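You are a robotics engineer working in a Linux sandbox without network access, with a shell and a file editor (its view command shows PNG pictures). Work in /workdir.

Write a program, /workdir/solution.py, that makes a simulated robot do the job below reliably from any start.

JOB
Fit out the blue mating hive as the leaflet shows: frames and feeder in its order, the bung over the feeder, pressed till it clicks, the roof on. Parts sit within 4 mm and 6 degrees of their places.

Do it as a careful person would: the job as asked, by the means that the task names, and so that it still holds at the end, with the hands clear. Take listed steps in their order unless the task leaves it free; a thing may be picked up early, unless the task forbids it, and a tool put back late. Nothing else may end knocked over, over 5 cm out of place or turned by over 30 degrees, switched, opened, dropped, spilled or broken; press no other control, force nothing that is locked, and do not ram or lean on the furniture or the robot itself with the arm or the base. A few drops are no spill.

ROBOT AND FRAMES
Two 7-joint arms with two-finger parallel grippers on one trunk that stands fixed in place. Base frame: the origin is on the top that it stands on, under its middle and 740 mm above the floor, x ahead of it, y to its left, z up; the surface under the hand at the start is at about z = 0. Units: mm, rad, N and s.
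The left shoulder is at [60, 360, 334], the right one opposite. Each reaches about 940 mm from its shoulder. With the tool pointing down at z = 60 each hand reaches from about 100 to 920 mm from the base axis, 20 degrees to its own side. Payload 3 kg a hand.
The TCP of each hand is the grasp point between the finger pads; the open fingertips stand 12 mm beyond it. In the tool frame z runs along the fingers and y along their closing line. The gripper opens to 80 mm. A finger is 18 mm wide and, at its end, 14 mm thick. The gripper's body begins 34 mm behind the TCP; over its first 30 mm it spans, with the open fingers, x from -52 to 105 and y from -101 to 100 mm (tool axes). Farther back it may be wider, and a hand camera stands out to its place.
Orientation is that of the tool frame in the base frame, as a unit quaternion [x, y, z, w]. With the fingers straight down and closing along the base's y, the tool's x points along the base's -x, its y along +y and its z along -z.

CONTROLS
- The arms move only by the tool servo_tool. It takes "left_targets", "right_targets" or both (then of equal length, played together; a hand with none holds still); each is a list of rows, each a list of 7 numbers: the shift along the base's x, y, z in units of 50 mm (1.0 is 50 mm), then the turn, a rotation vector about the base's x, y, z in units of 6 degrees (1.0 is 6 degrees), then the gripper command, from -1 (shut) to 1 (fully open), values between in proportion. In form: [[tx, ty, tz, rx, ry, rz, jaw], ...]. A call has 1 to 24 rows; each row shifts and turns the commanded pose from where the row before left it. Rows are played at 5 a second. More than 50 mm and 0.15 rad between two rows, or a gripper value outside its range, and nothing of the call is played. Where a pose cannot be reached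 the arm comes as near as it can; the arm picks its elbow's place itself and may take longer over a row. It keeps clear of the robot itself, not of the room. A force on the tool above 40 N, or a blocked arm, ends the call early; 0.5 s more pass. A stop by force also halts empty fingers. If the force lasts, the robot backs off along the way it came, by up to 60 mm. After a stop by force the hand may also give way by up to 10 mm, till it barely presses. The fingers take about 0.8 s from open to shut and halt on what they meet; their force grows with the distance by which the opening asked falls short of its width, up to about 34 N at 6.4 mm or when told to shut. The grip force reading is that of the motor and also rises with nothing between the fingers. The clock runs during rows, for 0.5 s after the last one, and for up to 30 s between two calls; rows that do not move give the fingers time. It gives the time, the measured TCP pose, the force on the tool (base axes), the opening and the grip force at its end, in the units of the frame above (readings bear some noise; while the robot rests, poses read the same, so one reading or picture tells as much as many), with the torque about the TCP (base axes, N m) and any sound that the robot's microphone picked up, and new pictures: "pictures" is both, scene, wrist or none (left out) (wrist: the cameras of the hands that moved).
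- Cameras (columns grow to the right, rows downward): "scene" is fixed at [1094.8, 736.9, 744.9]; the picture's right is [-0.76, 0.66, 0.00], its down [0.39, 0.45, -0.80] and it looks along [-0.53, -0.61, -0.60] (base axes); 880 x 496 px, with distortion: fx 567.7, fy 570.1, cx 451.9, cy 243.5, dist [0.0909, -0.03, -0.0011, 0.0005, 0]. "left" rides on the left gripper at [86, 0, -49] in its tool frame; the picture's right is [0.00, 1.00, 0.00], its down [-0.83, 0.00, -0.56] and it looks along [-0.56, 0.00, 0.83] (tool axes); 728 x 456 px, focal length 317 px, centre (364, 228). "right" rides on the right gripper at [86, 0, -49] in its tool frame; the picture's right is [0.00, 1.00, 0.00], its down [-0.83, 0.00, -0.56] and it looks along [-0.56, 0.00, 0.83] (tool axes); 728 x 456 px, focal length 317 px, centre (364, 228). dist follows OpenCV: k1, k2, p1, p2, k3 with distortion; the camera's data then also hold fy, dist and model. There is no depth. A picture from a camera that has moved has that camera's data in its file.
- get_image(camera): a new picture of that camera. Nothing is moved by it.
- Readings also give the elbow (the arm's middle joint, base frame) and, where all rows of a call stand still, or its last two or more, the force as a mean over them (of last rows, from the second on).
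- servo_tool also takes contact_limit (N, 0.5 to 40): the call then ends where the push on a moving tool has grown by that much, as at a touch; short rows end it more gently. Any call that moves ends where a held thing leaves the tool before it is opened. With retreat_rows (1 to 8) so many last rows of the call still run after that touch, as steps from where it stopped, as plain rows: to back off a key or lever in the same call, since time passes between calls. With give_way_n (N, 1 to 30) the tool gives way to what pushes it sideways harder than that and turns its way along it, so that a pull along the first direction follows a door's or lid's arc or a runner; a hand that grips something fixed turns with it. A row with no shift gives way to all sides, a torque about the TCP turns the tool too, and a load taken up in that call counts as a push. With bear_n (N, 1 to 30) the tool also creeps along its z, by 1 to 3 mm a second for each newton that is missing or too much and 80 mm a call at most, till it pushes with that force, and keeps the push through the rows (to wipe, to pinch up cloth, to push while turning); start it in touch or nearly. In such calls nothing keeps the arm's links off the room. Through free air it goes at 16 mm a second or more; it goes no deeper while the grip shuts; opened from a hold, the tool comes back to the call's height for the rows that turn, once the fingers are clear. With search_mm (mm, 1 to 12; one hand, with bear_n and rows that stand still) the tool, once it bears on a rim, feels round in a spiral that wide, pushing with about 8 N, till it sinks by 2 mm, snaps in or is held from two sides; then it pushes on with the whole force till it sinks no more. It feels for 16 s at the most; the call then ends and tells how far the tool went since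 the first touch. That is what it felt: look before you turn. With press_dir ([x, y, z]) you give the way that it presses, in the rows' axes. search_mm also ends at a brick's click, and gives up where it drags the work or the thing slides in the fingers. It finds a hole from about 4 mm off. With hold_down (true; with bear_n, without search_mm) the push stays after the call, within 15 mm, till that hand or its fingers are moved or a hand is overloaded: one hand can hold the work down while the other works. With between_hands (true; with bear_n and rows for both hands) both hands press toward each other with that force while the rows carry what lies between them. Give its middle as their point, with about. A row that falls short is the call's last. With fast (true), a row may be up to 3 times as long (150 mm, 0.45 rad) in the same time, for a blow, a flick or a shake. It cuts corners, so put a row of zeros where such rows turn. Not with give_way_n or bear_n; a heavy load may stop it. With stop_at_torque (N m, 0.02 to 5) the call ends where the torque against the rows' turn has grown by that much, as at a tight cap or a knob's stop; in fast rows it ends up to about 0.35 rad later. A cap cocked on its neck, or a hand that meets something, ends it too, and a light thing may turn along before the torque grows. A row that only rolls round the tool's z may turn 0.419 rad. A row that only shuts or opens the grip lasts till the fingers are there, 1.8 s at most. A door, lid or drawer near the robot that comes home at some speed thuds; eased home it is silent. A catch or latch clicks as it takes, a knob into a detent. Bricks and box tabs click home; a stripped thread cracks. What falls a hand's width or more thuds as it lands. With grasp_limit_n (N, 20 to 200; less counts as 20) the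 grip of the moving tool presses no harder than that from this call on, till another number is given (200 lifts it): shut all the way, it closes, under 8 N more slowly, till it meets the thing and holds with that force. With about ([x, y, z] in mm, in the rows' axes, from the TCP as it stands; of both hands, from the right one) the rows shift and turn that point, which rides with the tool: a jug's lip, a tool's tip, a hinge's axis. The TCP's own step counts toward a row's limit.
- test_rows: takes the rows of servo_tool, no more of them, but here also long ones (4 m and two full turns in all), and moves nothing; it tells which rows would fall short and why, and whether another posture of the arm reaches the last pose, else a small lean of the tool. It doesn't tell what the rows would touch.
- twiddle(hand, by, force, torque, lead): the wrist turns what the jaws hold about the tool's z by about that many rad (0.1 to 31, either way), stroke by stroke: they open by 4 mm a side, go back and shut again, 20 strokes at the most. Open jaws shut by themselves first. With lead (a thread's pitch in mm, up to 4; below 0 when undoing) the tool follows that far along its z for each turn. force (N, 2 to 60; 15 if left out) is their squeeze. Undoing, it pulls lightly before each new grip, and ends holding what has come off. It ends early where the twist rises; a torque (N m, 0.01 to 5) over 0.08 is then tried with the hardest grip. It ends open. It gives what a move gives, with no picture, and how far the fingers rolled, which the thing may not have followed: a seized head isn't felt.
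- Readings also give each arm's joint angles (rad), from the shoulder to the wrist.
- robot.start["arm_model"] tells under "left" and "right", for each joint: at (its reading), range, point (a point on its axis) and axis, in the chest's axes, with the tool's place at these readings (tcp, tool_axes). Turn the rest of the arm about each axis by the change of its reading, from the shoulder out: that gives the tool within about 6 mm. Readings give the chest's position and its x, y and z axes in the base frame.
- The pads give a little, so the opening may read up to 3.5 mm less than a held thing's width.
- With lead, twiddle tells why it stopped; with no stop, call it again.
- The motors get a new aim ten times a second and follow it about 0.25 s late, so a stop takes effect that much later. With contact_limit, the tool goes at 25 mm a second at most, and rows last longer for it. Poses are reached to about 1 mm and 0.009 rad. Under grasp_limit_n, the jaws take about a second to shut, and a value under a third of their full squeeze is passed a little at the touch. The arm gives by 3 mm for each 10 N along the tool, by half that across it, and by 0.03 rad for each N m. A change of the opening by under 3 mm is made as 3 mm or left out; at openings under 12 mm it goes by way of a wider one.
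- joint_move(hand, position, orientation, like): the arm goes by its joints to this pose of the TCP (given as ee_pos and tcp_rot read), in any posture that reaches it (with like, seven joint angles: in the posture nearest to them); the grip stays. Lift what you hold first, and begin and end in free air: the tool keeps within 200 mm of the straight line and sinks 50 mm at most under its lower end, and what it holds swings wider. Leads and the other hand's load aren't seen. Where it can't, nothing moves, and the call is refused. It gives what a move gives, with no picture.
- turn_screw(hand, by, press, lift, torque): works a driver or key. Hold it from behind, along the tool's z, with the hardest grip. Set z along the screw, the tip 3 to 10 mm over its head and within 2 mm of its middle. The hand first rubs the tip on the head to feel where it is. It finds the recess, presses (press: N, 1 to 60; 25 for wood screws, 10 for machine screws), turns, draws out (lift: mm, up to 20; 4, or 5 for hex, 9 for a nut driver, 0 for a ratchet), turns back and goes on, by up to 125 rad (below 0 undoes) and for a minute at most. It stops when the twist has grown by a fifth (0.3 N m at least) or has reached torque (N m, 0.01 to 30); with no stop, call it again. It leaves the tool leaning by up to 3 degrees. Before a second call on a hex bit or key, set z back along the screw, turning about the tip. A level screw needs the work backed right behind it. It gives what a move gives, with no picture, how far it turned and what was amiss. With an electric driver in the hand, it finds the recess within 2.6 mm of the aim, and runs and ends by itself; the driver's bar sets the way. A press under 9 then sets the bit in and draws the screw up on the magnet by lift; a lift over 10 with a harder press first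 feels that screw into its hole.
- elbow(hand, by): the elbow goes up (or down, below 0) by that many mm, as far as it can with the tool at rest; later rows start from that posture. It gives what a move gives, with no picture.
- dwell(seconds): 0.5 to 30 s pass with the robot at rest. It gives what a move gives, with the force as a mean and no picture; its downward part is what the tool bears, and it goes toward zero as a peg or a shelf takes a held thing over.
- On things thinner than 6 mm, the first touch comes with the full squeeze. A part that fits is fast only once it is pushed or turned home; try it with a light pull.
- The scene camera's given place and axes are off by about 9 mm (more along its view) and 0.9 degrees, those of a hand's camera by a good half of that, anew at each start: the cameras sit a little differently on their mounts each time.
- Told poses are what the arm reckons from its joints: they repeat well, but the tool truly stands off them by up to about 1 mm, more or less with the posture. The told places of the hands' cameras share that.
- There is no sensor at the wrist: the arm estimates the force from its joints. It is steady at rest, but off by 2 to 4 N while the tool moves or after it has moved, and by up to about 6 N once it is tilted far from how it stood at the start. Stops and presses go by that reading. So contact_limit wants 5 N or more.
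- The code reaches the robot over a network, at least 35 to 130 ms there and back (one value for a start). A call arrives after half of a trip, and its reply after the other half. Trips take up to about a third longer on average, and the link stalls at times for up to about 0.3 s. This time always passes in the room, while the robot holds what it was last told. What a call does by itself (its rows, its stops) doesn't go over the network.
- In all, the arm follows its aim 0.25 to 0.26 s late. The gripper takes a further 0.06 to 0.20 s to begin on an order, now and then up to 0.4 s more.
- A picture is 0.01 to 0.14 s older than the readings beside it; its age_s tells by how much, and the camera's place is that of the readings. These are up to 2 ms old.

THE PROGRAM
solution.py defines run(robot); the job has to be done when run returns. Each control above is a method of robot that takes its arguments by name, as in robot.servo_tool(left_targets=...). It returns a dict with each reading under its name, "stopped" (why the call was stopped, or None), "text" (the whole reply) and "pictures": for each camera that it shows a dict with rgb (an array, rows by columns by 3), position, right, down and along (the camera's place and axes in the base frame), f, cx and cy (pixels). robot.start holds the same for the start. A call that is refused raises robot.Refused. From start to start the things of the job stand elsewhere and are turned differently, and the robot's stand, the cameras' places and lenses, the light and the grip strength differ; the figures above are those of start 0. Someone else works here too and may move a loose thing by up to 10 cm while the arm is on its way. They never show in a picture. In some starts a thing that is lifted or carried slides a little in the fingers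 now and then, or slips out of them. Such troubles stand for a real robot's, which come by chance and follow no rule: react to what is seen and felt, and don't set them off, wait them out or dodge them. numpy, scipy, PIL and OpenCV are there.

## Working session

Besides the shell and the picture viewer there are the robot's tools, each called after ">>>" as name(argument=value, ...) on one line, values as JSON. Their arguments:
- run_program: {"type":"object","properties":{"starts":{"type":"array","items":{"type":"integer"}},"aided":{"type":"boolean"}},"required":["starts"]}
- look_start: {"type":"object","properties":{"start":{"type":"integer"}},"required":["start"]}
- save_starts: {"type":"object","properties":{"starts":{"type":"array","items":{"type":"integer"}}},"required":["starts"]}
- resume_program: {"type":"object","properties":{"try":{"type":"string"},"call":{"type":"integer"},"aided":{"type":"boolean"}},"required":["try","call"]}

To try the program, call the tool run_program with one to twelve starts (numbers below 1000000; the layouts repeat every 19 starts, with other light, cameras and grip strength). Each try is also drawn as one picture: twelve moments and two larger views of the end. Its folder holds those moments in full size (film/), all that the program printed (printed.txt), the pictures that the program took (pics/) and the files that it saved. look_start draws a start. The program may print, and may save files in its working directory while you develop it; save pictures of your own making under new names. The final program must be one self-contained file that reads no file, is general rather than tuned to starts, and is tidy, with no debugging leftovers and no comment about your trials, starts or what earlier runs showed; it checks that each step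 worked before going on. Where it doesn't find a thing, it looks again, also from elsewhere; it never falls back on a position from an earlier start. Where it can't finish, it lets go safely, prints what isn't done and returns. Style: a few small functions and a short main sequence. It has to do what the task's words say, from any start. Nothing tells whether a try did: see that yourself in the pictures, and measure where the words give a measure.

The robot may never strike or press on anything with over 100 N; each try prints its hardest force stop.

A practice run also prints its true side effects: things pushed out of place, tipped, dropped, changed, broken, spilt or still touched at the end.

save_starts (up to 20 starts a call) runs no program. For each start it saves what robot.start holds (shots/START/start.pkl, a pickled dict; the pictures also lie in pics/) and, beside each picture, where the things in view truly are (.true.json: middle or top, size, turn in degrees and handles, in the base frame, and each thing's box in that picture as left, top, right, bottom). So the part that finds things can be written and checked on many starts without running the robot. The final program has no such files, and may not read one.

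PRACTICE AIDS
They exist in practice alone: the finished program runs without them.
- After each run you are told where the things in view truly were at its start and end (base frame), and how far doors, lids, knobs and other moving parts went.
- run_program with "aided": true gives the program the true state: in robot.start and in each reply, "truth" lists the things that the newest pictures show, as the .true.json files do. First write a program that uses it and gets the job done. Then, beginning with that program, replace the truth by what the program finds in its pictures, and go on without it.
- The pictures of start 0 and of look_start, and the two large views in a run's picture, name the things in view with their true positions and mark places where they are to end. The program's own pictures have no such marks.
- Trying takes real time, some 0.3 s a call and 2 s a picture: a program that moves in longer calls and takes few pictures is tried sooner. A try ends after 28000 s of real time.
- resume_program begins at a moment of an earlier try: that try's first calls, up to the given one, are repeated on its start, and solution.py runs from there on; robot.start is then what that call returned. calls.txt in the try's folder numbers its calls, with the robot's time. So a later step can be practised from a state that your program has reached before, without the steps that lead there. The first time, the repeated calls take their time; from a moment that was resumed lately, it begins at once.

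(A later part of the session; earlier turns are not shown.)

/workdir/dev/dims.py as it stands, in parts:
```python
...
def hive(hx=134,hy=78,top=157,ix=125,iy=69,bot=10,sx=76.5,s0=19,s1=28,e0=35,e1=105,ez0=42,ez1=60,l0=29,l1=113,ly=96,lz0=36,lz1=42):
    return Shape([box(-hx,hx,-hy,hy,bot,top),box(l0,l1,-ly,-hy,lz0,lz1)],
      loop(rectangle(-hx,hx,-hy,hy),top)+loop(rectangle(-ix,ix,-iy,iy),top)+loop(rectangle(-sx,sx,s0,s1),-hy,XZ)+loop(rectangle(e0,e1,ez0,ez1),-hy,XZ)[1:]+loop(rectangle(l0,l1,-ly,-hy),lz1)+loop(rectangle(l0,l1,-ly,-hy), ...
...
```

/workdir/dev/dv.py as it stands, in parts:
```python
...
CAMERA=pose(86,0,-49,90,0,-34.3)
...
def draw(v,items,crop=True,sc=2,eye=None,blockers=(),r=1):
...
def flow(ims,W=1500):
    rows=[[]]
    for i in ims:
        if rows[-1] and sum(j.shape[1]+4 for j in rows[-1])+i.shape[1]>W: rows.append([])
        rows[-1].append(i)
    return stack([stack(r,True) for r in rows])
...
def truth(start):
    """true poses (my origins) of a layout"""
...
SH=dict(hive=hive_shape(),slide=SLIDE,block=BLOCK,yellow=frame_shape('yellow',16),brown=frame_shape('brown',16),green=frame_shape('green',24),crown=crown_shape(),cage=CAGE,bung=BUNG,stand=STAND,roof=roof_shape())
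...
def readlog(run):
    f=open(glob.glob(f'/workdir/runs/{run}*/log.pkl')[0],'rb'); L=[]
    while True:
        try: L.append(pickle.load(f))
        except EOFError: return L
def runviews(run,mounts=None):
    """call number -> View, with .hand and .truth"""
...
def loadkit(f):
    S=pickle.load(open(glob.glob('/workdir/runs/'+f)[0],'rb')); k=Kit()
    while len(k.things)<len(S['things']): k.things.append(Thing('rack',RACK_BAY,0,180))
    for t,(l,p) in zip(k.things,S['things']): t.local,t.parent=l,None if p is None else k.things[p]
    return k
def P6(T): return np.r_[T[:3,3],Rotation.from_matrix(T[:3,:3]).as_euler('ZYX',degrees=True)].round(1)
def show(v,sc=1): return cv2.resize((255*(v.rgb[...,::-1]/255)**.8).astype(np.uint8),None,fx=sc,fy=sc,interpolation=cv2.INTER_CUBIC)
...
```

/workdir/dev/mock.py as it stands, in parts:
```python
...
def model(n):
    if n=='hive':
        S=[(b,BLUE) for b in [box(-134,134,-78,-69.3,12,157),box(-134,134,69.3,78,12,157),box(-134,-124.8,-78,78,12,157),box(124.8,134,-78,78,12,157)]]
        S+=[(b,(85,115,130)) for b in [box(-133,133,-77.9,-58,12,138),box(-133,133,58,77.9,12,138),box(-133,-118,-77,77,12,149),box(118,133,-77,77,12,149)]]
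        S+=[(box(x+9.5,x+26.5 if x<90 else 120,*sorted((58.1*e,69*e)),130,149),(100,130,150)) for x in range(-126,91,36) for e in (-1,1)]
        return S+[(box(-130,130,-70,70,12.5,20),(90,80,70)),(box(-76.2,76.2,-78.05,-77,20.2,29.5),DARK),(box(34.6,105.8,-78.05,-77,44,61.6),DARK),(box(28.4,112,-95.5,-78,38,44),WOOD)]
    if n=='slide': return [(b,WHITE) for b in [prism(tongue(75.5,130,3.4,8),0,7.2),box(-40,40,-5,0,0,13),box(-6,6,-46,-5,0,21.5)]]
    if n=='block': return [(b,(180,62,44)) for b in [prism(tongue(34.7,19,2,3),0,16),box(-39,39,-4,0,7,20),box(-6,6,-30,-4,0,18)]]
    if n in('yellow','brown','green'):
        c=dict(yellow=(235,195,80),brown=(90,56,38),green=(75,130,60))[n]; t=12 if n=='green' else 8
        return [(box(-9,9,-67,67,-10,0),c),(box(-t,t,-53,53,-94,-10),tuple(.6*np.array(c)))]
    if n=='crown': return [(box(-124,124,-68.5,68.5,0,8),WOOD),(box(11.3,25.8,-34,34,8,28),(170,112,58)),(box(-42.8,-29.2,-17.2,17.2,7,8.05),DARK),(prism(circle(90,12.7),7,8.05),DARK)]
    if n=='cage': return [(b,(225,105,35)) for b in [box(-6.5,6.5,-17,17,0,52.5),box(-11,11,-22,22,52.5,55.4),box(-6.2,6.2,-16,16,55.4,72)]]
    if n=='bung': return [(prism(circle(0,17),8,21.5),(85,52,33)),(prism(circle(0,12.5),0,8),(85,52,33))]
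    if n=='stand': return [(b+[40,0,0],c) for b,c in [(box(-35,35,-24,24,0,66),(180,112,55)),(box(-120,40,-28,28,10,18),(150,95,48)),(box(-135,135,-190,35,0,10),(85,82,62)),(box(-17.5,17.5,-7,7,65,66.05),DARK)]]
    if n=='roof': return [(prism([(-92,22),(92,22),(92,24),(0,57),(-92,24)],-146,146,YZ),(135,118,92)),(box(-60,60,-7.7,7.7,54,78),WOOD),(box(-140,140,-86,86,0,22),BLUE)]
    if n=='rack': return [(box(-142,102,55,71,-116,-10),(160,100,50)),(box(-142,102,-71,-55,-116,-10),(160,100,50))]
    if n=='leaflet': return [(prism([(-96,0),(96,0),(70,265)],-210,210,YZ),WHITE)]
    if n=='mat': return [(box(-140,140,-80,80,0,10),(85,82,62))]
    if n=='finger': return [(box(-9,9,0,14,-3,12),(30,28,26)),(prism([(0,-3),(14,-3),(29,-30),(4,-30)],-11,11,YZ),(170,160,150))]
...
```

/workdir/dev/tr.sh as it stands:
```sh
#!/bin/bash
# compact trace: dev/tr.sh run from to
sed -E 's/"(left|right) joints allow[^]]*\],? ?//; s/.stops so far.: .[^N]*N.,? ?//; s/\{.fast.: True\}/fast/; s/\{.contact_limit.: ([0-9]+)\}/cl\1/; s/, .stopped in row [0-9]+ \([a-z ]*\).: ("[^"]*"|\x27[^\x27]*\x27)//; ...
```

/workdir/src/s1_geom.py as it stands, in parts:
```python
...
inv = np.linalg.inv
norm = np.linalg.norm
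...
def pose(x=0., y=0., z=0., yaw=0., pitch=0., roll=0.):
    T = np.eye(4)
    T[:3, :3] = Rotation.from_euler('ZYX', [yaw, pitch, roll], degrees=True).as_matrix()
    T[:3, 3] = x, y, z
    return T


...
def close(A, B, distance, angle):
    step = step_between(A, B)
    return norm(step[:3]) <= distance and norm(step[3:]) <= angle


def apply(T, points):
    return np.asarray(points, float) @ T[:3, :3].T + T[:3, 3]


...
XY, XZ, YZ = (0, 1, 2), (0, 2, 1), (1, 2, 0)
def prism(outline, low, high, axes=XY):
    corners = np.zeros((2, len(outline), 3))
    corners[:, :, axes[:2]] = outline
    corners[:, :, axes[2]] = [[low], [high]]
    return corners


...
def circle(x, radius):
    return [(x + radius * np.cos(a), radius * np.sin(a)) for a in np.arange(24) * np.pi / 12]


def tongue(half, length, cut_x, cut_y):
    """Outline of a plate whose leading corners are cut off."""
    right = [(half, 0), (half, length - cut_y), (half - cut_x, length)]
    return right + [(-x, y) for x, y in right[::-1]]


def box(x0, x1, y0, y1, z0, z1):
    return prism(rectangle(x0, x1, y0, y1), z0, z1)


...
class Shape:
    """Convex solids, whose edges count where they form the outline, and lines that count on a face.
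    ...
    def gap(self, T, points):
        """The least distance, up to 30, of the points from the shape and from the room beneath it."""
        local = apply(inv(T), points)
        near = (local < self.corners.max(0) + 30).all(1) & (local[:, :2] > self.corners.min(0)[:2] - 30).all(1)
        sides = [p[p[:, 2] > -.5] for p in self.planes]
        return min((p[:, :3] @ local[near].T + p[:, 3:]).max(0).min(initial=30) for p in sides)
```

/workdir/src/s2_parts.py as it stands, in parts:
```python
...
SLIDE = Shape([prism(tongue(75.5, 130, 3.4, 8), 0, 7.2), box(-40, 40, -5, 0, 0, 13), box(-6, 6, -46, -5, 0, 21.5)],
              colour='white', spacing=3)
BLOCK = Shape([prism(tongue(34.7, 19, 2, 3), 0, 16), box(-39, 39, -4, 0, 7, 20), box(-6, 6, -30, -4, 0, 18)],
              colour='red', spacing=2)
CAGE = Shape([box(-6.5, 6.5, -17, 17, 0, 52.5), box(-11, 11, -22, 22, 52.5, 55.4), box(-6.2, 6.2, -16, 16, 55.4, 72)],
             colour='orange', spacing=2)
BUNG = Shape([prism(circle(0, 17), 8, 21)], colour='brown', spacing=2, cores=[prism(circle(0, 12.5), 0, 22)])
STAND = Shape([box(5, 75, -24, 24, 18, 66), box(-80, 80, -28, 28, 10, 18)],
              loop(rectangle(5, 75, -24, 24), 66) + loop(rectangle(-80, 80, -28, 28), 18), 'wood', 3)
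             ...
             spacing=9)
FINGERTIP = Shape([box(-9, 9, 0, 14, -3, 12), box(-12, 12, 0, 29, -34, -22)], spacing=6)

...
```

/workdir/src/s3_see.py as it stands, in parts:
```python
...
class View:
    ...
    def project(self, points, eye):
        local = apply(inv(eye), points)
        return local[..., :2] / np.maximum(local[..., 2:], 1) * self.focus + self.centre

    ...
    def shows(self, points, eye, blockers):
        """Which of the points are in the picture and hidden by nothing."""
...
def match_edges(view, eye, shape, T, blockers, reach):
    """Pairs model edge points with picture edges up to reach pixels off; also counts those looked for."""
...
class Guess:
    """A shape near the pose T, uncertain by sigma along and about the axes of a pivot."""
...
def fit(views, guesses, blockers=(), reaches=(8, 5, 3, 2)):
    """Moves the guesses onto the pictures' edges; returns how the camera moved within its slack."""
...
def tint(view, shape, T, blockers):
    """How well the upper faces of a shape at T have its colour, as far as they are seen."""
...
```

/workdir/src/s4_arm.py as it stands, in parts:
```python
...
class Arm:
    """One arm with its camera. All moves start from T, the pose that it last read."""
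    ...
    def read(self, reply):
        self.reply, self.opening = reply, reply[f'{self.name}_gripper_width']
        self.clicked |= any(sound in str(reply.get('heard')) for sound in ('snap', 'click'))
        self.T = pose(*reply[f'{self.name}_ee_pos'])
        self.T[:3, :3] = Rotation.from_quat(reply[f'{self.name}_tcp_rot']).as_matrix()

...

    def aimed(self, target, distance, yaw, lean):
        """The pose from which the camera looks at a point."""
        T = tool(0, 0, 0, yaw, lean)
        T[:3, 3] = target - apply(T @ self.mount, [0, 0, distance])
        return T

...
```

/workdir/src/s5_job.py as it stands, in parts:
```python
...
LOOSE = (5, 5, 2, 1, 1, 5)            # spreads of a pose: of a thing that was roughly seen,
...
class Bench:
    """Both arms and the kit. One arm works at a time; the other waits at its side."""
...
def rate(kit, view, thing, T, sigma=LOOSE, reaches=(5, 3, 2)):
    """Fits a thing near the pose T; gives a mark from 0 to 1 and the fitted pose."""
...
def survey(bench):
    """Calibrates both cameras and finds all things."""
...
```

```bash
cd /workdir; W=170 dev/tr.sh 008_start0 19 66
```

```text
#19 t50 survey>find>look_down>travel l21 fast [487 204.6 266.4 0.1 30.2 0] F [-1.4 0.3 0.5] w 79.9 
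#20 survey>find>look_down PIC left
#21 t53 survey>find><genexpr>>look_down>travel l8 fast [558.9 143.6 376.1 0.2 29.9 0.2] F [-1.4 0.7 -0.6] w 79.9 
#22 survey>find><genexpr>>look_down PIC left
=== 0 floor slide from call 22
#23 t60 shift>take>travel l23 fast [536.9 -31.6 85.3 172.7 -14.9 -0.1] F [-0.6 4.1 0.1] w 31.7 
#24 shift>take PIC left
 put take floor slide [570.2 -36.7 10.1 -97.2 0 0.2] mark 0.77
#25 t61 shift>take>move l2 [535.8 -32.3 62 172.7 -14.6 -0.1] F [-0.5 1.9 2.5] w 31.7 
#26 t63 shift>take>feel l8 cl9 [535.2 -32.4 26.5 172.5 -15 0.4] F [-0.6 2.6 -0.2] w 31.7 
#27 t64 shift>take>fingers l1 [535.2 -32.3 26.5 172.6 -15.1 0.3] F [-0.7 2.4 -0.2] w 12.1 
 put take floor slide [570.2 -36.9 10.1 -97.4 -0.3 0.2] mark 0.77
#28 t66 shift>take l3 [535.4 -32 50.9 172.7 -15.2 0.4] F [-0.7 2.7 -0.5] w 12.1 
#29 t72 shift>set_down>travel l24 [642.1 -7.1 199.8 -38.8 -15.3 -0.1] F [-1.8 1.8 1.1] w 12.1 
#30 t75 shift>set_down>travel l12 [669.7 -1 51.4 0.5 -14.8 -0.1] F [-0.1 3.4 0.3] w 12.1 
#31 t77 shift>set_down>feel l11 cl7 [671.3 -2 35 0.5 -15.1 -0.1] F [-0.8 2 -0.2] w 12.1 {'stopped': 'r10 the arm was blocked', 'the left forearm leant on something, up to
#32 t78 shift>set_down>let_go>release>fingers l1 [671.9 -3.1 35.1 0.5 -15.1 -0.1] F [-2.3 1.6 -0.2] w 32 
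#33 t79 shift>set_down>let_go>move l4 [668.5 -2.5 105 0.5 -15.1 -0.1] F [1.1 3.8 1.2] w 32 
#34 t84 take>travel l19 fast [671.5 -2.7 95.2 -179.6 -20.5 0.2] F [-0.1 1.5 0.4] w 32 
#35 take PIC left
 put take floor slide [627.6 -2.9 12 90.9 0.2 0] mark 0.72
#36 t85 take>move l3 [662.4 -2.5 63 -179.1 -19.8 0.2] F [0.6 1.5 1.2] w 32 
#37 t87 take>feel l7 cl9 [662.8 -2.2 29 -179.2 -19.8 0.2] F [-1.2 1.4 -0.2] w 32 
#38 t88 take>fingers l1 [662.8 -2.2 29.1 -179.2 -19.8 0.2] F [-0.7 1.7 1] w 11.5 
 put take floor slide [627.6 -2.8 12 90.8 0.2 0] mark 0.72
#39 t90 take l3 [663.5 -2 53.5 -179.1 -19.7 0.2] F [-0.4 -0.2 -1.8] w 11.5 
#40 t92 insert>travel l7 [676.2 -1.1 38 -179.5 -20.2 -0.2] F [-2 1.6 -0.1] w 11.5 
#41 insert>line_up PIC left
 line_up white 82/130 [641.8 -1.3 20 90.4 -0.3 0.4] moved [0 -0.9 -1.1 0.1 -0.1 0]
 line_up blue 60/74 [400.6 -4.6 0.1 90.5 0 0] moved [-0.9 0.9 0 0 0 -0.1]
 rel [1.2 -241.2 20 -0.1 -0.3 0.4]
 line_up white 96/133 [647.6 -1.2 19.7 90.5 -0.4 0.5] moved [0.1 -6.7 -1.4 0.1 -0.2 0]
 line_up blue 62/72 [400.6 -4.6 -0.2 90.3 0.1 0] moved [-0.8 0.9 -0.2 0 0.1 -0.3]
 rel [1.9 -247 19.9 0.1 -0.5 0.4]
#42 t93 insert>move l3 [645.8 -2.7 40.1 -179.7 -19.7 0.3] F [-0.6 0.5 0.5] w 11.5 
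#43 insert>line_up PIC left
 line_up white 101/135 [619.4 -2.9 21.2 90.4 0.1 0] moved [0 -2.1 -0.4 0 0 0]
 line_up blue 74/86 [401.4 -3.9 0 90.6 0.1 0] moved [0.7 -0.9 0.2 0 0 0.2]
 rel [-1.2 -218 21.2 -0.1 0 0]
 line_up white 113/135 [621.1 -2.9 21.5 90.4 0.1 0] moved [0 -3.8 -0.1 0 0 0]
 line_up blue 74/86 [401.8 -3.7 0.3 90.6 0 0] moved [0.8 -1.2 0.4 -0.1 -0.1 0.3]
 rel [-1.6 -219.3 21 -0.2 0.1 0]
#44 t94 insert>move l2 [637.3 -1.3 40 -179.7 -19.7 0.3] F [-0.7 1 -0.6] w 11.5 
#45 t97 insert>feel l8 cl9 [626 -1.2 40 -179.2 -19.6 0.2] F [-0.7 1.8 -2.6] w 11.5 
#46 insert>line_up PIC left
 line_up white 111/125 [601.4 -1.6 21.3 90.9 0 -0.1] moved [0 0 -0.1 0 0 0]
 line_up blue 82/93 [401.1 -4 0.4 90.7 0 -0.1] moved [-0.2 0.6 0.1 0 0 0]
 rel [0.1 -200.3 20.7 0.2 0 0]
 line_up white 111/125 [601.3 -1.6 21.3 90.9 0 -0.1] moved [0 0 0 0 0 0]
 line_up blue 81/93 [401.1 -4.1 0.4 90.9 0 -0.1] moved [-0.3 0.7 0.1 0 0 0.3]
 rel [-0.7 -200.3 20.7 0 0 0]
#47 t102 insert>feel l24 cl9 [532.6 -3.6 40.6 -179.5 -19.5 0.3] F [0.7 2.4 -2.7] w 11.5 
#48 t104 insert>feel l6 cl9 [510.9 -4 40.6 -179.6 -19.9 0.3] F [6.2 1.9 -2.5] w 11.5 
#49 t105 insert>feel l1 cl12 [508.5 -3 40.6 -179.2 -19.8 0.2] F [5 2.5 -0.5] w 11.5 
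#50 t106 push_home>release>fingers l1 [508.8 -3 40.5 -179.2 -19.9 0.2] F [0.9 1.1 -0.1] w 31.7 
#51 t108 push_home>move l3 [546.9 -2.5 38.9 -179.7 -19.3 0.1] F [-1.3 1 -0.3] w 31.7 
#52 t109 push_home>fingers l1 [547 -2.4 38.8 -179.7 -19.2 0.1] F [-1.2 1 -0.3] w 0 
#53 t111 push_home>feel l6 cl12 [536.8 -2.7 39.4 -179.5 -20.3 -0.2] F [0.8 1.6 -1.4] w 0 
#54 t112 push_home>move l2 [546.2 -2.6 39.2 -179.6 -20.3 -0.2] F [-2 0.6 0.9] w 0 
#55 t113 push_home>move l4 [546.5 -2.7 99.2 -179.6 -20.3 -0.2] F [-0.2 -0.2 -0.3] w 0 
#56 push_home>seated PIC left
 seated white 65/72 [478.8 -3.4 20.6 90.7 -0.1 -0.4] moved [-0.4 0.3 -1.2 -0.4 -0.1 0]
 seated blue 269/277 [397 -3.8 0.1 90.9 0 0] moved [0.2 4.1 -0.3 0 0 0.2]
 rel [-0.9 -81.8 20.4 -0.2 -0.1 -0.4]
 seated white 48/81 [488.1 -3.6 20.2 90.7 -0.1 -0.5] moved [-0.6 3 -1.6 -0.4 -0.1 0.1]
 seated blue 249/266 [397.1 -3.8 0.1 90.9 0 0] moved [0.2 4.1 -0.3 0 0 0.2]
 rel [-1.2 -91.1 20 -0.2 -0.1 -0.4]
#57 t115 push_home>travel l7 fast [545.2 -1.5 39 -178.8 -20 0] F [-1.3 3.1 -0.2] w 0 
#58 t116 push_home>fingers l1 [545.3 -1.4 39.2 -178.8 -20 0] F [-1.3 3.1 -0.2] w 0 
#59 t118 push_home>feel l7 cl12 [533.6 -1 40.3 -178.9 -19.6 -0.1] F [2.6 1.9 -0.4] w 0 
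#60 t119 push_home>move l2 [541.3 -1.3 39 -179 -19.8 0.1] F [-0.3 1.2 -0.2] w 0 
#61 t121 push_home>move l4 [541.8 -1.1 99.8 -179 -19.8 0.1] F [-0.1 1.3 -0.1] w 0 
#62 push_home>seated PIC left
 seated white 63/71 [475.3 -3.3 20.8 91 0 -0.5] moved [-0.7 -0.2 -0.7 -0.4 0 0.1]
 seated blue 279/299 [396.7 -4.2 0 91 0 0] moved [-0.4 0.4 -0.1 0 0 0.1]
 rel [-0.4 -78.6 20.7 0 0 -0.4]
 seated white 41/81 [487.2 -1.5 22 88.2 0.1 0.2] moved [0.9 -0.2 0.5 0.2 0.1 -2.7]
 seated blue 249/271 [396.7 -4.3 0 91 0 0] moved [-0.4 0.3 -0.1 0 0 0.1]
 rel [1.2 -90.5 21.9 -2.7 0 0.2]
=== 1 entrance block from call 62
#63 t126 take>use>park>travel l21 fast [319.4 600.1 429.4 -2.4 0.2 -0.1] F [0.3 0.4 0.7] w 0 
#64 t131 take>travel r18 fast [621.3 97.5 87.8 91 -28 -0.1] F [0.2 -0.6 1] w 31.9 
#65 take PIC right
#66 t135 take>find><genexpr>>look_down>use>park>travel r17 fast [319.5 -599.3 429.2 2.5 -0.3 -0.2] F [1.7 1.5 -0.2] w 31.9 
```

```bash
cd /workdir; export OMP_NUM_THREADS=1; cat > v/t27.py <<'E'
exec(open('dev/dv.py').read())
L=readlog('008_start0'); print(L[31][2]['text'][:1500])
L=readlog('008_start18'); print(L[95][2]['text'][:700]); print(np.array(L[95][1]['left_targets']).round(2))
A=runviews('008_start0'); B=runviews('008_start18')
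print([ (t['name'],t['centre'],t['yaw'],t['tilt']) for t in B[101].truth if 'block' in t['name'] or 'crown' in t['name']])
for n in B:
    if n>20: print(n,[ (t['centre'],t['yaw']) for t in B[n].truth or [] if 'crown' in t['name']],end=' ')
cv2.imwrite('v/a.png',flow([show(A[65]),show(B[90]),show(B[101]),show(B[88])],1500))
E
python3 v/t27.py; W=150 dev/tr.sh 008_start18 82 88 | grep -v -e seated -e rel
```

```text
time_s: 77.0
left_ee_pos: [671.3, -2.0, 35.0]
left_tcp_rot: [-0.004, 0.991, 0.0, 0.131]
left_force: [-0.8, 2.0, -0.2]
left_ft_torque: [-0.27, -0.24, -0.28]
left_gripper_width: 12.1
left_grip_force: 33.7
left_joint angles: [0.436, 0.848, 0.108, 1.665, -0.497, 0.443, 0.937]
left_elbow: [319.9, 228.9, 482.0]
right_ee_pos: [319.6, -600.5, 429.9]
right_tcp_rot: [-0.02, 1.0, -0.001, -0.002]
right_force: [3.0, -0.1, 2.0]
right_ft_torque: [-0.03, 0.19, -0.08]
right_gripper_width: 79.9
right_grip_force: 0.0
right_joint angles: [-0.473, -0.67, -0.209, 2.429, -0.136, 1.375, -0.653]
right_elbow: [-65.9, -315.1, 632.0]
left joints allow a turn about the tool's z of: [4.887, -1.92]
the left forearm leant on something, up to 21 N
chest position: [0.3, 0.1, 334.0]
chest axes: [[1.0, 0.0, 0.0], [0.0, 1.0, 0.0], [0.0, 0.0, 1.0]]
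stops so far: 1
stopped in row 10 (left hand): the arm was blocked; the commanded pose is now the measured one
time_s: 198.9
left_ee_pos: [544.8, 349.8, 80.1]
left_tcp_rot: [0.97, -0.006, -0.242, -0.006]
left_force: [1.7, 0.2, 0.1]
left_ft_torque: [0.0, 0.18, -0.06]
left_gripper_width: 0.0
left_grip_force: 28.6
left_joint angles: [-0.876, 0.785, 0.949, 2.023, -0.625, 1.253, -2.684]
left_elbow: [276.1, 514.9, 524.1]
right_ee_pos: [320.3, -598.8, 430.1]
right_tcp_rot: [-0.017, 1.0, 0.003, -0.001]
right_force: [0.3, -0.3, -1.3]
right_ft_torque: [0.04, 0.08, -0.08]
right_gripper_width: 50.0
right_grip_force: 0.1
right_joint angles: [-0.239, -0.716, -0.386, 2.421, -0.248, 1.408, -0.529]
right_elbow: [-92.1, -355.1, 623.0]
left joints allow a turn about the tool's z of: [1.222, -5.236]
chest position: [0.1
[[ 0.    0.    0.49  0.    0.    0.   -1.  ]
 [ 0.    0.    0.   -0.   -0.   -0.   -1.  ]
 [-0.4  -0.8   0.   -0.02 -0.02  0.03 -1.  ]
 [-0.4  -0.8   0.   -0.02 -0.02  0.03 -1.  ]
 [-0.4  -0.8   0.   -0.02 -0.02  0.03 -1.  ]
 [-0.4  -0.8   0.   -0.02 -0.02  0.03 -1.  ]
 [ 0.    0.    0.    0.    0.    0.   -1.  ]
 [ 0.    0.   -0.34  0.    0.    0.   -1.  ]
 [ 0.    0.    0.    0.    0.    0.   -1.  ]]
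[('entrance block', [537.0, 428.0, 18.0], 87.0, 161), ('crown board', [585.0, 600.0, 24.0], 102.0, 0)]
22 [([585.0, 590.0, 24.0], 101.0)] 24 [([585.0, 590.0, 24.0], 101.0)] 27 [([585.0, 590.0, 24.0], 101.0)] 38 [([585.0, 590.0, 24.0], 101.0)] 40 [([585.0, 590.0, 24.0], 101.0)] 42 [([585.0, 590.0, 24.0], 101.0)] 53 [([585.0, 590.0, 24.0], 101.0)] 64 [([585.0, 590.0, 24.0], 101.0)] 70 [([585.0, 590.0, 24.0], 101.0)] 72 [([585.0, 590.0, 24.0], 101.0)] 75 [([585.0, 590.0, 24.0], 101.0)] 84 [([585.0, 590.0, 24.0], 101.0)] 86 [([585.0, 590.0, 24.0], 101.0)] 88 [([585.0, 590.0, 24.0], 101.0)] 90 [([585.0, 590.0, 24.0], 101.0)] 97 [([585.0, 600.0, 24.0], 102.0)] 99 [([585.0, 600.0, 24.0], 102.0)] 101 [([585.0, 600.0, 24.0], 102.0)] 103 [([585.0, 600.0, 24.0], 102.0)] 105 [([585.0, 600.0, 24.0], 102.0)] 107 [([585.0, 600.0, 24.0], 102.0)] 109 [([585.0, 600.0, 24.0], 102.0)] 111 [([585.0, 600.0, 24.0], 102.0)] 113 [([585.0, 600.0, 24.0], 102.0)] 115 [([585.0, 600.0, 24.0], 102.0)] 117 [([585.0, 600.0, 24.0], 102.0)] 119 [([585.0, 600.0, 24.0], 102.0)] 121 [([585.0, 600.0, 24.0], 102.0)] 123 [([585.0, 600.0, 24.0], 102.0)] 125 [([585.0, 600.0, 24.0], 102.0)] 127 [([585.0, 600.0, 24.0], 102.0)] #82 t174 push_home>move l2 [538.7 275.7 39.8 179 -19.8 -0.2] F [1.5 0.9 1.2] w 0 
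#83 t176 push_home>move l4 [539.3 275.9 99.5 179 -19.8 -0.2] F [1.2 0.1 0.4] w 0 
=== 1 entrance block from call 84
#85 t179 take>travel l9 fast [622.9 507.2 98.9 -179.7 -28.6 -0.2] F [1.5 -0.5 0.2] w 32 
#86 take PIC left
#87 t185 take>find><genexpr>>look_down>travel l23 fast [626.8 510.8 287.6 0 30.1 0] F [2.4 -0.4 0.6] w 80.1 
#88 take>find><genexpr>>look_down PIC left
```

View /workdir/v/a.png

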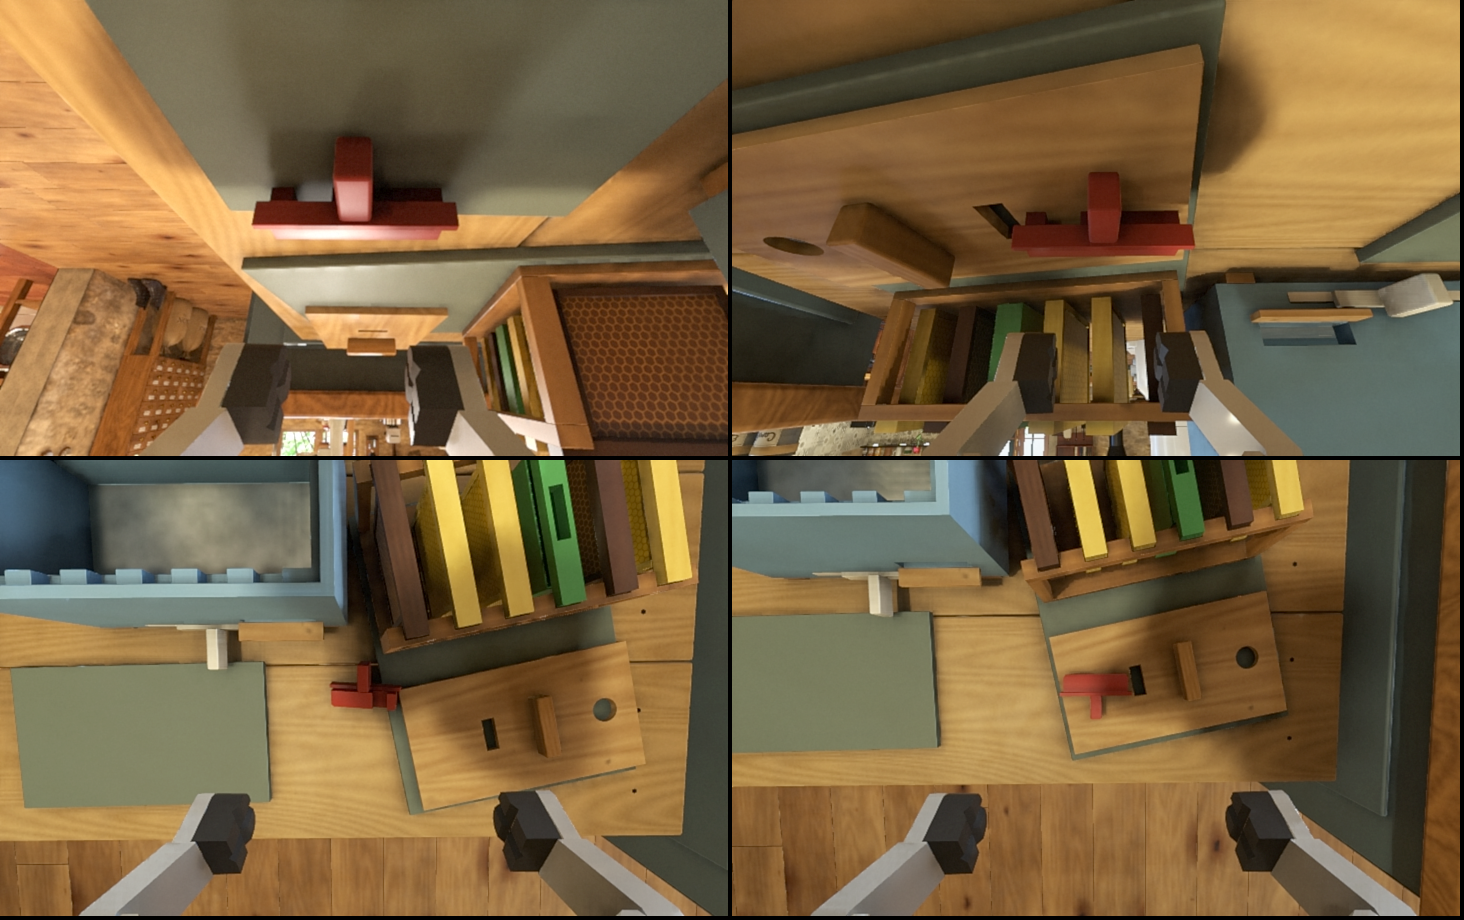

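```bash
cd /workdir; export OMP_NUM_THREADS=1; cat > v/t28.py <<'E'
exec(open('dev/dv.py').read())
ims=[]
for run,ns in (('008_start0',(24,35,65)),('008_start18',(90,))):
    V=runviews(run)
    for n in ns:
        v=V[n]; name='floor slide' if n<60 else 'entrance block'; t=[t for t in v.truth if t['name']==name][0]; sh=SLIDE if n<60 else BLOCK
        T=pose(*t['centre'][:2],t['foot_top_z'][0],t['yaw'])@pose(y=-42 if n<60 else 5)
        g=Guess(sh,T,LOOSE); fit([v],[g]); print(run,n,t['centre'],t['size'],t['foot_top_z'],P6(T),P6(g.T),g.found,g.sought,'tint %.2f'%tint(v,sh,g.T,[]))
        ims.append(draw(v,[(sh,T)],sc=2 if n<60 else 3))
cv2.imwrite('v/a.png',flow(ims,1500))
E
python3 v/t28.py
```

```text
008_start0 24 [612.0, -42.0, 21.0] [151.0, 176.0, 22.0] [10.0, 32.0] [570.3 -36.9  10.  -97.    0.    0. ] [570.2 -36.7  10.2 -97.3   0.    0. ] 90 116 tint 1.00
008_start0 35 [595.0, -4.0, 21.0] [151.0, 176.0, 22.0] [10.0, 32.0] [637.  -4.  10.  90.   0.   0.] [637.2  -3.5  11.2  90.3   0.1  -0.6] 169 181 tint 0.91
008_start0 65 [620.0, 115.0, 20.0] [78.0, 49.0, 20.0] [10.0, 30.0] [619.9 120.   10.    1.    0.    0. ] [620.  119.8   9.4   1.1   0.5  -0.7] 74 129 tint 0.19
008_start18 90 [609.0, 507.0, 28.0] [78.0, 49.0, 20.0] [18.0, 38.0] [604. 507.  18.  90.   0.   0.] [602.5 506.6  17.2  90.4   0.4  -0.7] 71 124 tint 0.67
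```

View /workdir/v/a.png

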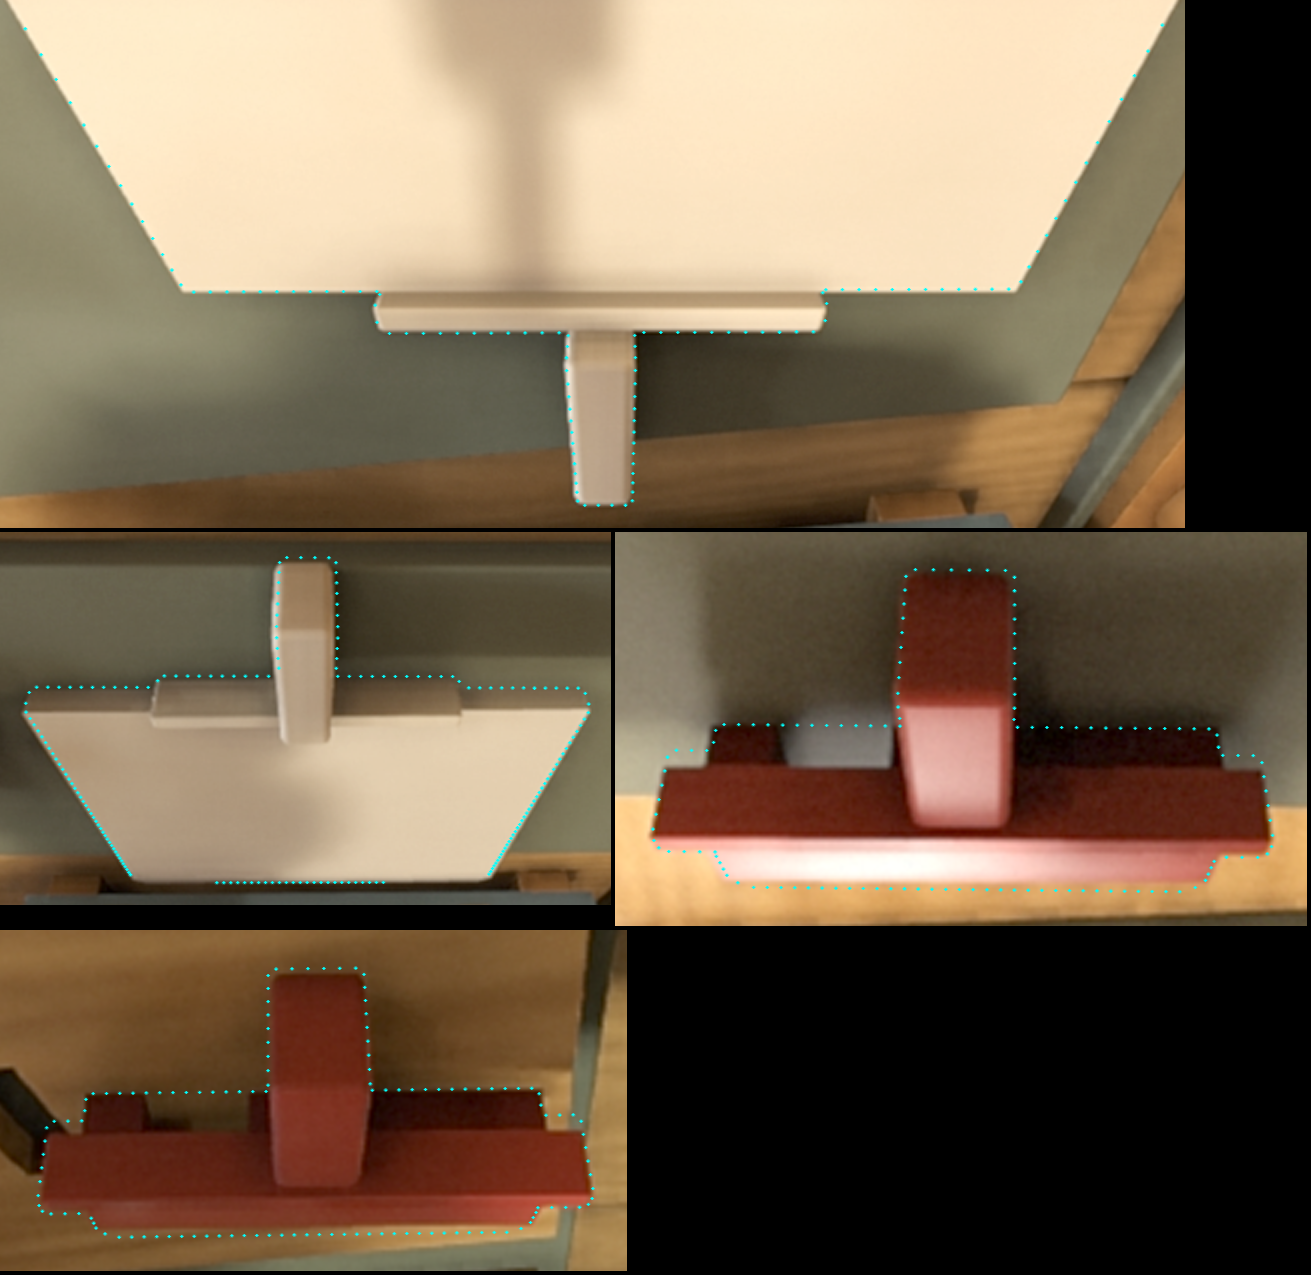

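```bash
cd /workdir; export OMP_NUM_THREADS=1; cat > v/t29.py <<'E'
exec(open('dev/dv.py').read())
D=[]
for run in ('008_start0','008_start5','008_start18'):
    V=runviews(run); last=None
    for n,v in V.items():
        for t in v.truth or []:
            if t['name']=='entrance block' and t['tilt']<3:
                T=pose(*t['centre'][:2],t['foot_top_z'][0],t['yaw'])@pose(y=5); d=norm(T[:3,3]-v.eye[:3,3])
                H=[t for t in v.truth if t['name']=='hive body']; bl=[(SH['hive'],pose(*H[0]['centre'][:2],0,H[0]['yaw'])@pose(y=9))] if H else []
                if d<260 and v.shows(apply(T,BLOCK.corners),v.eye,[]).mean()>.6 and (last is None or not close(last,v.eye,20,10)): D.append((v,T,bl,run,n)); last=v.eye
print([(d[3][9:],d[4]) for d in D])
def shape(p):
    hw,L,cx,cy,h,fw,ft,f0,f1,hl,hh,hb,p0,p1=p
    o=tongue(hw,L,cx,cy)
    return Shape([prism(o,f0,h),box(-fw,fw,-ft,0,f0,f1),box(-6,6,-hl,-ft,hb,hh),box(-hw,p0,0,L-cy,0,f0),box(p1,hw,0,L-cy,0,f0)],colour='red',spacing=2)
def score(p,refit=False):
    sh=shape(p); s=0; k=0
    for i,(v,T,bl,r,n) in enumerate(D):
        if refit:
            g=Guess(sh,T,(1,1,1,.5,.5,1)); fit([v],[g],bl,(4,3,2)); D[i]=(v,g.T,bl,r,n); T=g.T; print('%.2f'%g.support,end=' ')
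        idx,px,nr,so=match_edges(v,v.eye,sh,T,bl,3); e=((v.project(apply(T,sh.points[idx]),v.eye)-px)*nr).sum(1); s+=np.exp(-(e/.9)**2).sum()/(so+5)
    return s/len(D)
p=np.array([34.7,19,2,3,16,39,4,9.3,20,30,18,0,-25,-11.])
q=p.copy(); q[-2:]=11,25; print(score(p),score(q))
if score(q)>score(p): p=q
for it in range(3):
    b=score(p,True); print(round(b,3))
    for k in range(len(p)):
        for d in (.6,-.6,.25,-.25):
            while True:
                q=p.copy(); q[k]+=d; s=score(q)
                if s>b+.0005: p,b=q,s
                else: break
    print(p,round(b,3))
sh=shape(p); cv2.imwrite('v/a.png',flow([draw(v,[(sh,T)],sc=2,blockers=bl) for v,T,bl,r,n in D],1500))
E
python3 v/t29.py
```

```text
[('0', 35), ('0', 41), ('0', 43), ('0', 65), ('5', 40), ('5', 87), ('5', 105), ('18', 42), ('18', 86)]
0.2968155862968108 0.3029825768430683
0.57 0.68 0.69 0.51 0.63 0.62 0.75 0.63 0.57 0.476
[35.05 16.6   2.6   0.85 16.   38.75  4.    9.55 20.   28.8  18.    0.    9.8  25.95] 0.699
0.84 0.76 0.87 0.91 0.94 0.93 0.93 0.72 0.94 0.75
[35.05 16.6   2.6   0.6  16.   38.75  4.    9.55 20.   28.8  18.    0.    9.8  25.95] 0.75
0.84 0.77 0.87 0.91 0.96 0.93 0.92 0.69 0.94 0.76
[35.05 16.6   2.6   0.6  16.   38.75  4.    9.55 20.   28.8  17.75  0.   10.05 25.95] 0.762
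```

View /workdir/v/a.png

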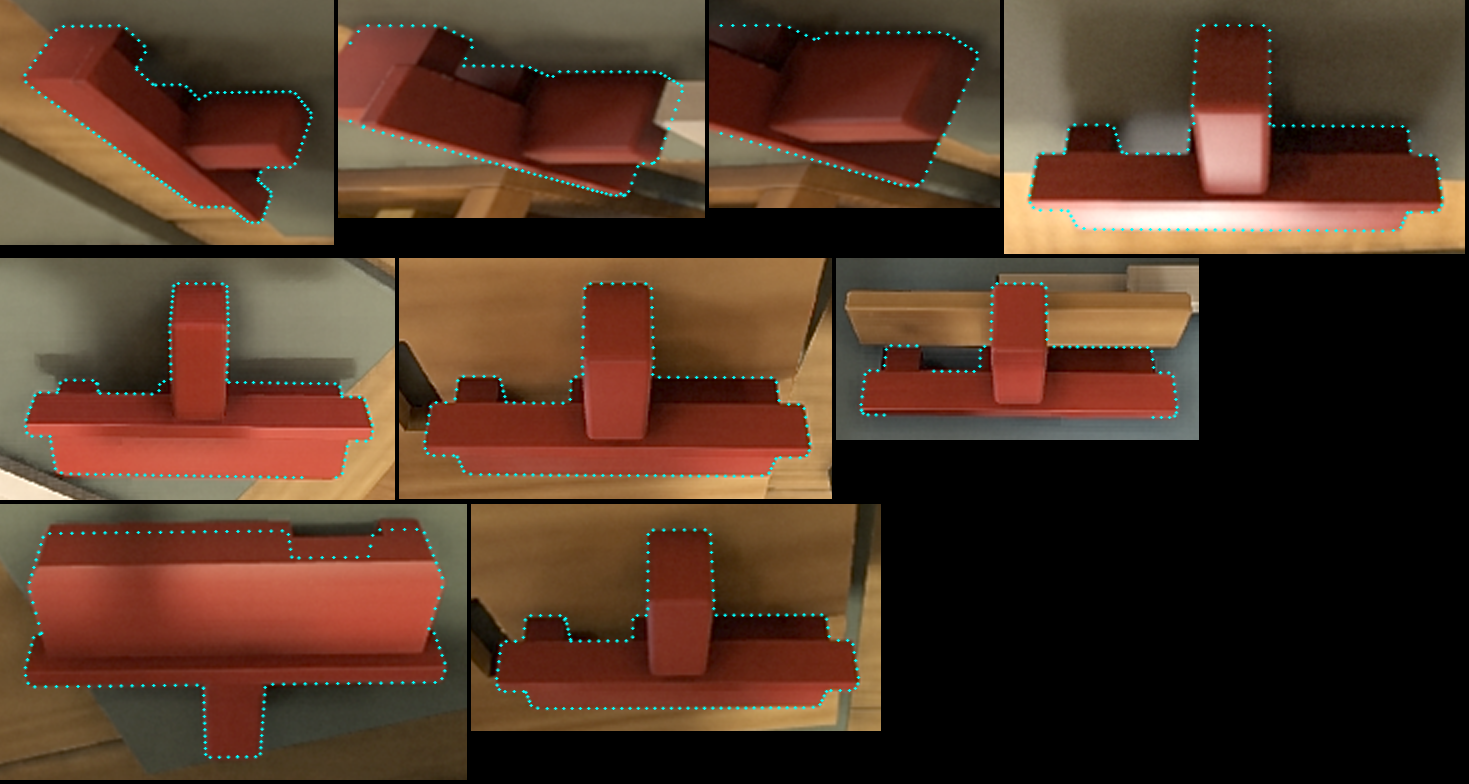

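```bash
cd /workdir; export OMP_NUM_THREADS=1; python3 - <<'E'
p='src/s2_parts.py'; s=open(p).read()
i=s.index("BLOCK = Shape"); j=s.index("CAGE = Shape")
s=s[:i]+'''BLOCK = Shape([prism(tongue(35, 19, 2.6, 3), 9.5, 13), prism(tongue(35, 16.6, 2.6, 1), 9.5, 16),
               box(-35, 10, 0, 18.5, 0, 9.5), box(26, 35, 0, 18.5, 0, 9.5), box(-38.8, 38.8, -4, 0, 9.5, 20),
               box(-6, 6, -28.8, -4, 0, 17.8)], colour='red', spacing=2)
'''+s[j:]
s=s.replace("FINGERTIP = Shape","WRIST = Shape([prism(circle(88, 55), -110, 110, XZ)], spacing=30)\nFINGERTIP = Shape")
open(p,'w').write(s)
p='src/s4_arm.py'; s=open(p).read()
s=s.replace('''    def aimed(self''','''    def wrist(self, T):
        """Points on the wrist, which stands out from the tool's axis toward the shoulder."""
        x, y, _ = apply(inv(T), self.shoulder)
        return apply(T @ pose(z=-207, yaw=np.degrees(np.arctan2(y, x))), WRIST.points)

    def aimed(self''')
open(p,'w').write(s)
E
sed -i 's/\[prism(tongue(34.7,19,2,3),0,16),box(-39,39,-4,0,7,20),box(-6,6,-30,-4,0,18)\]/[prism(tongue(35,19,2.6,3),9.5,13),prism(tongue(35,16.6,2.6,1),9.5,16),box(-35,10,0,18.5,0,9.5),box(26,35,0,18.5,0,9.5),box(-38.8,38.8,-4,0,9.5,20),box(-6,6,-28.8,-4,0,17.8)]/' dev/mock.py
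cat > v/t30.py <<'E'
exec(open('dev/dv.py').read())
class A: pass
for run in ('008_start0','008_start5','008_start18','007_start0','007_start6','007_start9'):
    k=loadkit(sorted(glob.glob(f'runs/{run}/state_*.pkl'),key=lambda f:int(f.split('_')[-1][:-4]))[-1][5:]); out=[]
    for n,(name,args,r) in enumerate(readlog(run)):
        for h,side in (('left',1),('right',-1)):
            if args.get(h+'_targets'):
                T=pose(*r[h+'_ee_pos']); T[:3,:3]=Rotation.from_quat(r[h+'_tcp_rot']).as_matrix(); a=A(); a.shoulder=np.array([60,360*side,334])
                g=k.hive.shape.gap(k.hive.T,Arm.wrist(a,T))
                if g<25: out.append((n,round(g)))
    print(run,out)
V=runviews('008_start12',dict(left=CAMERA,right=CAMERA)); print(list(V))
E
python3 v/t30.py; grep -v '^#.*travel' runs/008_start12/trace.txt | cut -c1-120 | head -30
```

```text
008_start0 [(30, 7), (31, -3), (32, -2)]
008_start5 [(56, 21), (57, 21)]
008_start18 [(49, 17), (50, 17), (59, 18), (60, 4), (61, 4)]
007_start0 []
007_start6 []
007_start9 []
[2, 4, 7, 9, 11, 14, 16, 18, 20, 22, 24, 26, 29, 32, 34, 36, 38, 41, 44]
#2 survey PIC right
#4 survey PIC left
#7 survey>calibrate PIC right
#9 survey>calibrate PIC right
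#11 survey>calibrate PIC right
    trial blue 2300/2410 [394.8 232.0   0.0  89.0  -0.0   0.0] moved [-3.6  3.5  0.0  0.0 -0.0 -0.2]
    trial blue 2189/2379 [394.8 232.0   0.0 -91.1   0.0  -0.0] moved [ 3.6 -3.5  0.0 -0.0  0.0 -0.3]
    put calibrate hive body [394.8 232.0   0.0  89.0  -0.0   0.0] mark 0.00
#14 survey>calibrate PIC left
#16 survey>calibrate PIC left
#18 survey>calibrate PIC left
    trial blue 2366/2414 [395.4 232.3   0.0  89.0  -0.0   0.0] moved [ 0.3 -0.6  0.0  0.0 -0.0  0.1]
    trial blue 2242/2386 [395.4 232.3   0.0 -91.0   0.0  -0.0] moved [-0.3  0.6  0.0 -0.0  0.0  0.1]
    put calibrate hive body [395.4 232.3   0.0  89.0  -0.0   0.0] mark 0.00
#20 survey>find>look_down PIC left
#22 survey>find><genexpr>>look_down PIC left
#24 survey>find>look_down PIC left
#26 survey>find><genexpr>>look_down PIC left
#29 survey>find><genexpr>>look_down PIC right
#32 survey>find>look_down PIC left
#34 survey>find><genexpr>>look_down PIC left
#36 survey>find>look_down PIC left
#38 survey>find><genexpr>>look_down PIC left
#41 survey>find><genexpr>>look_down PIC right
#44 survey>find>look_down PIC left
```

```bash
cd /workdir; export OMP_NUM_THREADS=1; cat >> dev/dv.py <<'E'
class Replay:
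    class Refused(Exception): pass
    def __init__(s,run):
        d=glob.glob(f'/workdir/runs/{run}*')[0]; s.L=readlog(run); s.n=0; s.pics={}
        for f in glob.glob(d+'/pics/*.png'):
            im=np.ascontiguousarray(cv2.imread(f)[...,::-1]); s.pics[zlib.crc32(im.tobytes())]=im
        s.start=s.L[0][2]
    def __getattr__(s,name):
        def call(**a):
            s.n+=1; nm,args,r=s.L[s.n]
            if nm!=name: raise EOFError(f'replay diverged at {s.n}')
            return {**r,'pictures':{c:{**p,'rgb':s.pics[p['rgb']]} for c,p in r['pictures'].items()}}
        return call
E
cat > v/t31.py <<'E'
exec(open('dev/dv.py').read())
_spot=spot; ims=[]
def spot(kit,views,thing):
    m,T=_spot(kit,views,thing); print(R.n,thing.name,len(views),round(m,2),P6(T)[:4] if T is not None else None)
    if thing in (kit.bung,kit.stand) and views and len(ims)<6:
        TT=dict(truth(st)); ims.append(draw(views[0],[(STAND,TT['stand']),(BUNG,TT['bung'])],sc=3))
        for v in views: print('      at truth',[round(rate(kit,v,th,TT[n])[0],2) for th,n in ((kit.stand,'stand'),(kit.bung,'bung'))])
    return m,T
R=Replay(sys.argv[1]); st=int(sys.argv[1].split('start')[1]); b=Bench(R)
try: survey(b)
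except (Setback,EOFError,IndexError) as e: print(e)
print(P6(dict(truth(st))['stand']))
cv2.imwrite('v/a.png',flow(ims,1500))
E
python3 v/t31.py 008_start12
```

```text
4 hive body 2 0.92 [398.3 235.5  11.5  89.2]
18 stand 2 0.83 [546.8  -2.2   0.3  -2.2]
      at truth [np.float64(0.71), np.float64(0.7)]
      at truth [np.float64(0.78), np.float64(0.73)]
18 frame feeder 2 0.89 [442.9 544.5 116.5  90. ]
18 floor slide 2 0.92 [600.3 114.8   9.7   0.2]
18 entrance block 2 0.8 [600.2 301.4  10.   89.8]
18 yellow frame 2 0.93 [443.3 623.9 117.5  89.9]
18 brown frame 2 0.92 [443.5 424.6 116.2  90.1]
18 brown frame 2 0.91 [443.5 583.9 117.4  90. ]
18 yellow frame 2 0.9 [443.1 504.2 116.9  90. ]
18 yellow frame 2 0.87 [443.  464.3 116.7  89.9]
18 crown board 2 0.95 [624.2 525.3   9.3  90. ]
18 queen cage 2 0.84 [662.3  19.2  11.   47.8]
18 bung 2 0.74 [496.6   0.1  21.3  -0.9]
      at truth [np.float64(0.71), np.float64(0.7)]
      at truth [np.float64(0.78), np.float64(0.73)]
20 bung 1 0.58 [496.7  -0.8  21.   -2.3]
      at truth [np.float64(0.88), np.float64(0.56)]
22 bung 1 0.72 [497.1  -0.4  21.5  -2.3]
      at truth [np.float64(0.84), np.float64(0.69)]
24 bung 1 0.65 [497.6   0.3  21.   -2. ]
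      at truth [np.float64(0.86), np.float64(0.67)]
26 bung 1 0.3 [384.4 575.   20.9   0.3]
      at truth [np.float64(0.75), np.float64(0.0)]
29 bung 1 0.7 [495.5  -1.3  21.    0.2]
32 bung 1 0.62 [497.7  -0.   20.9  -0.1]
34 bung 1 0.72 [496.4  -0.6  21.5  -2.2]
36 bung 1 0.62 [496.5   1.3  21.2   0.1]
38 bung 1 0.42 [526.4 401.4  20.8   0.6]
41 bung 1 0.71 [496.2  -1.1  21.1  -2. ]
44 bung 1 0.6 [496.5  -0.2  21.   -2.3]
the bung is not to be seen
[546.   -3.7   0.   -2.    0.    0. ]
```

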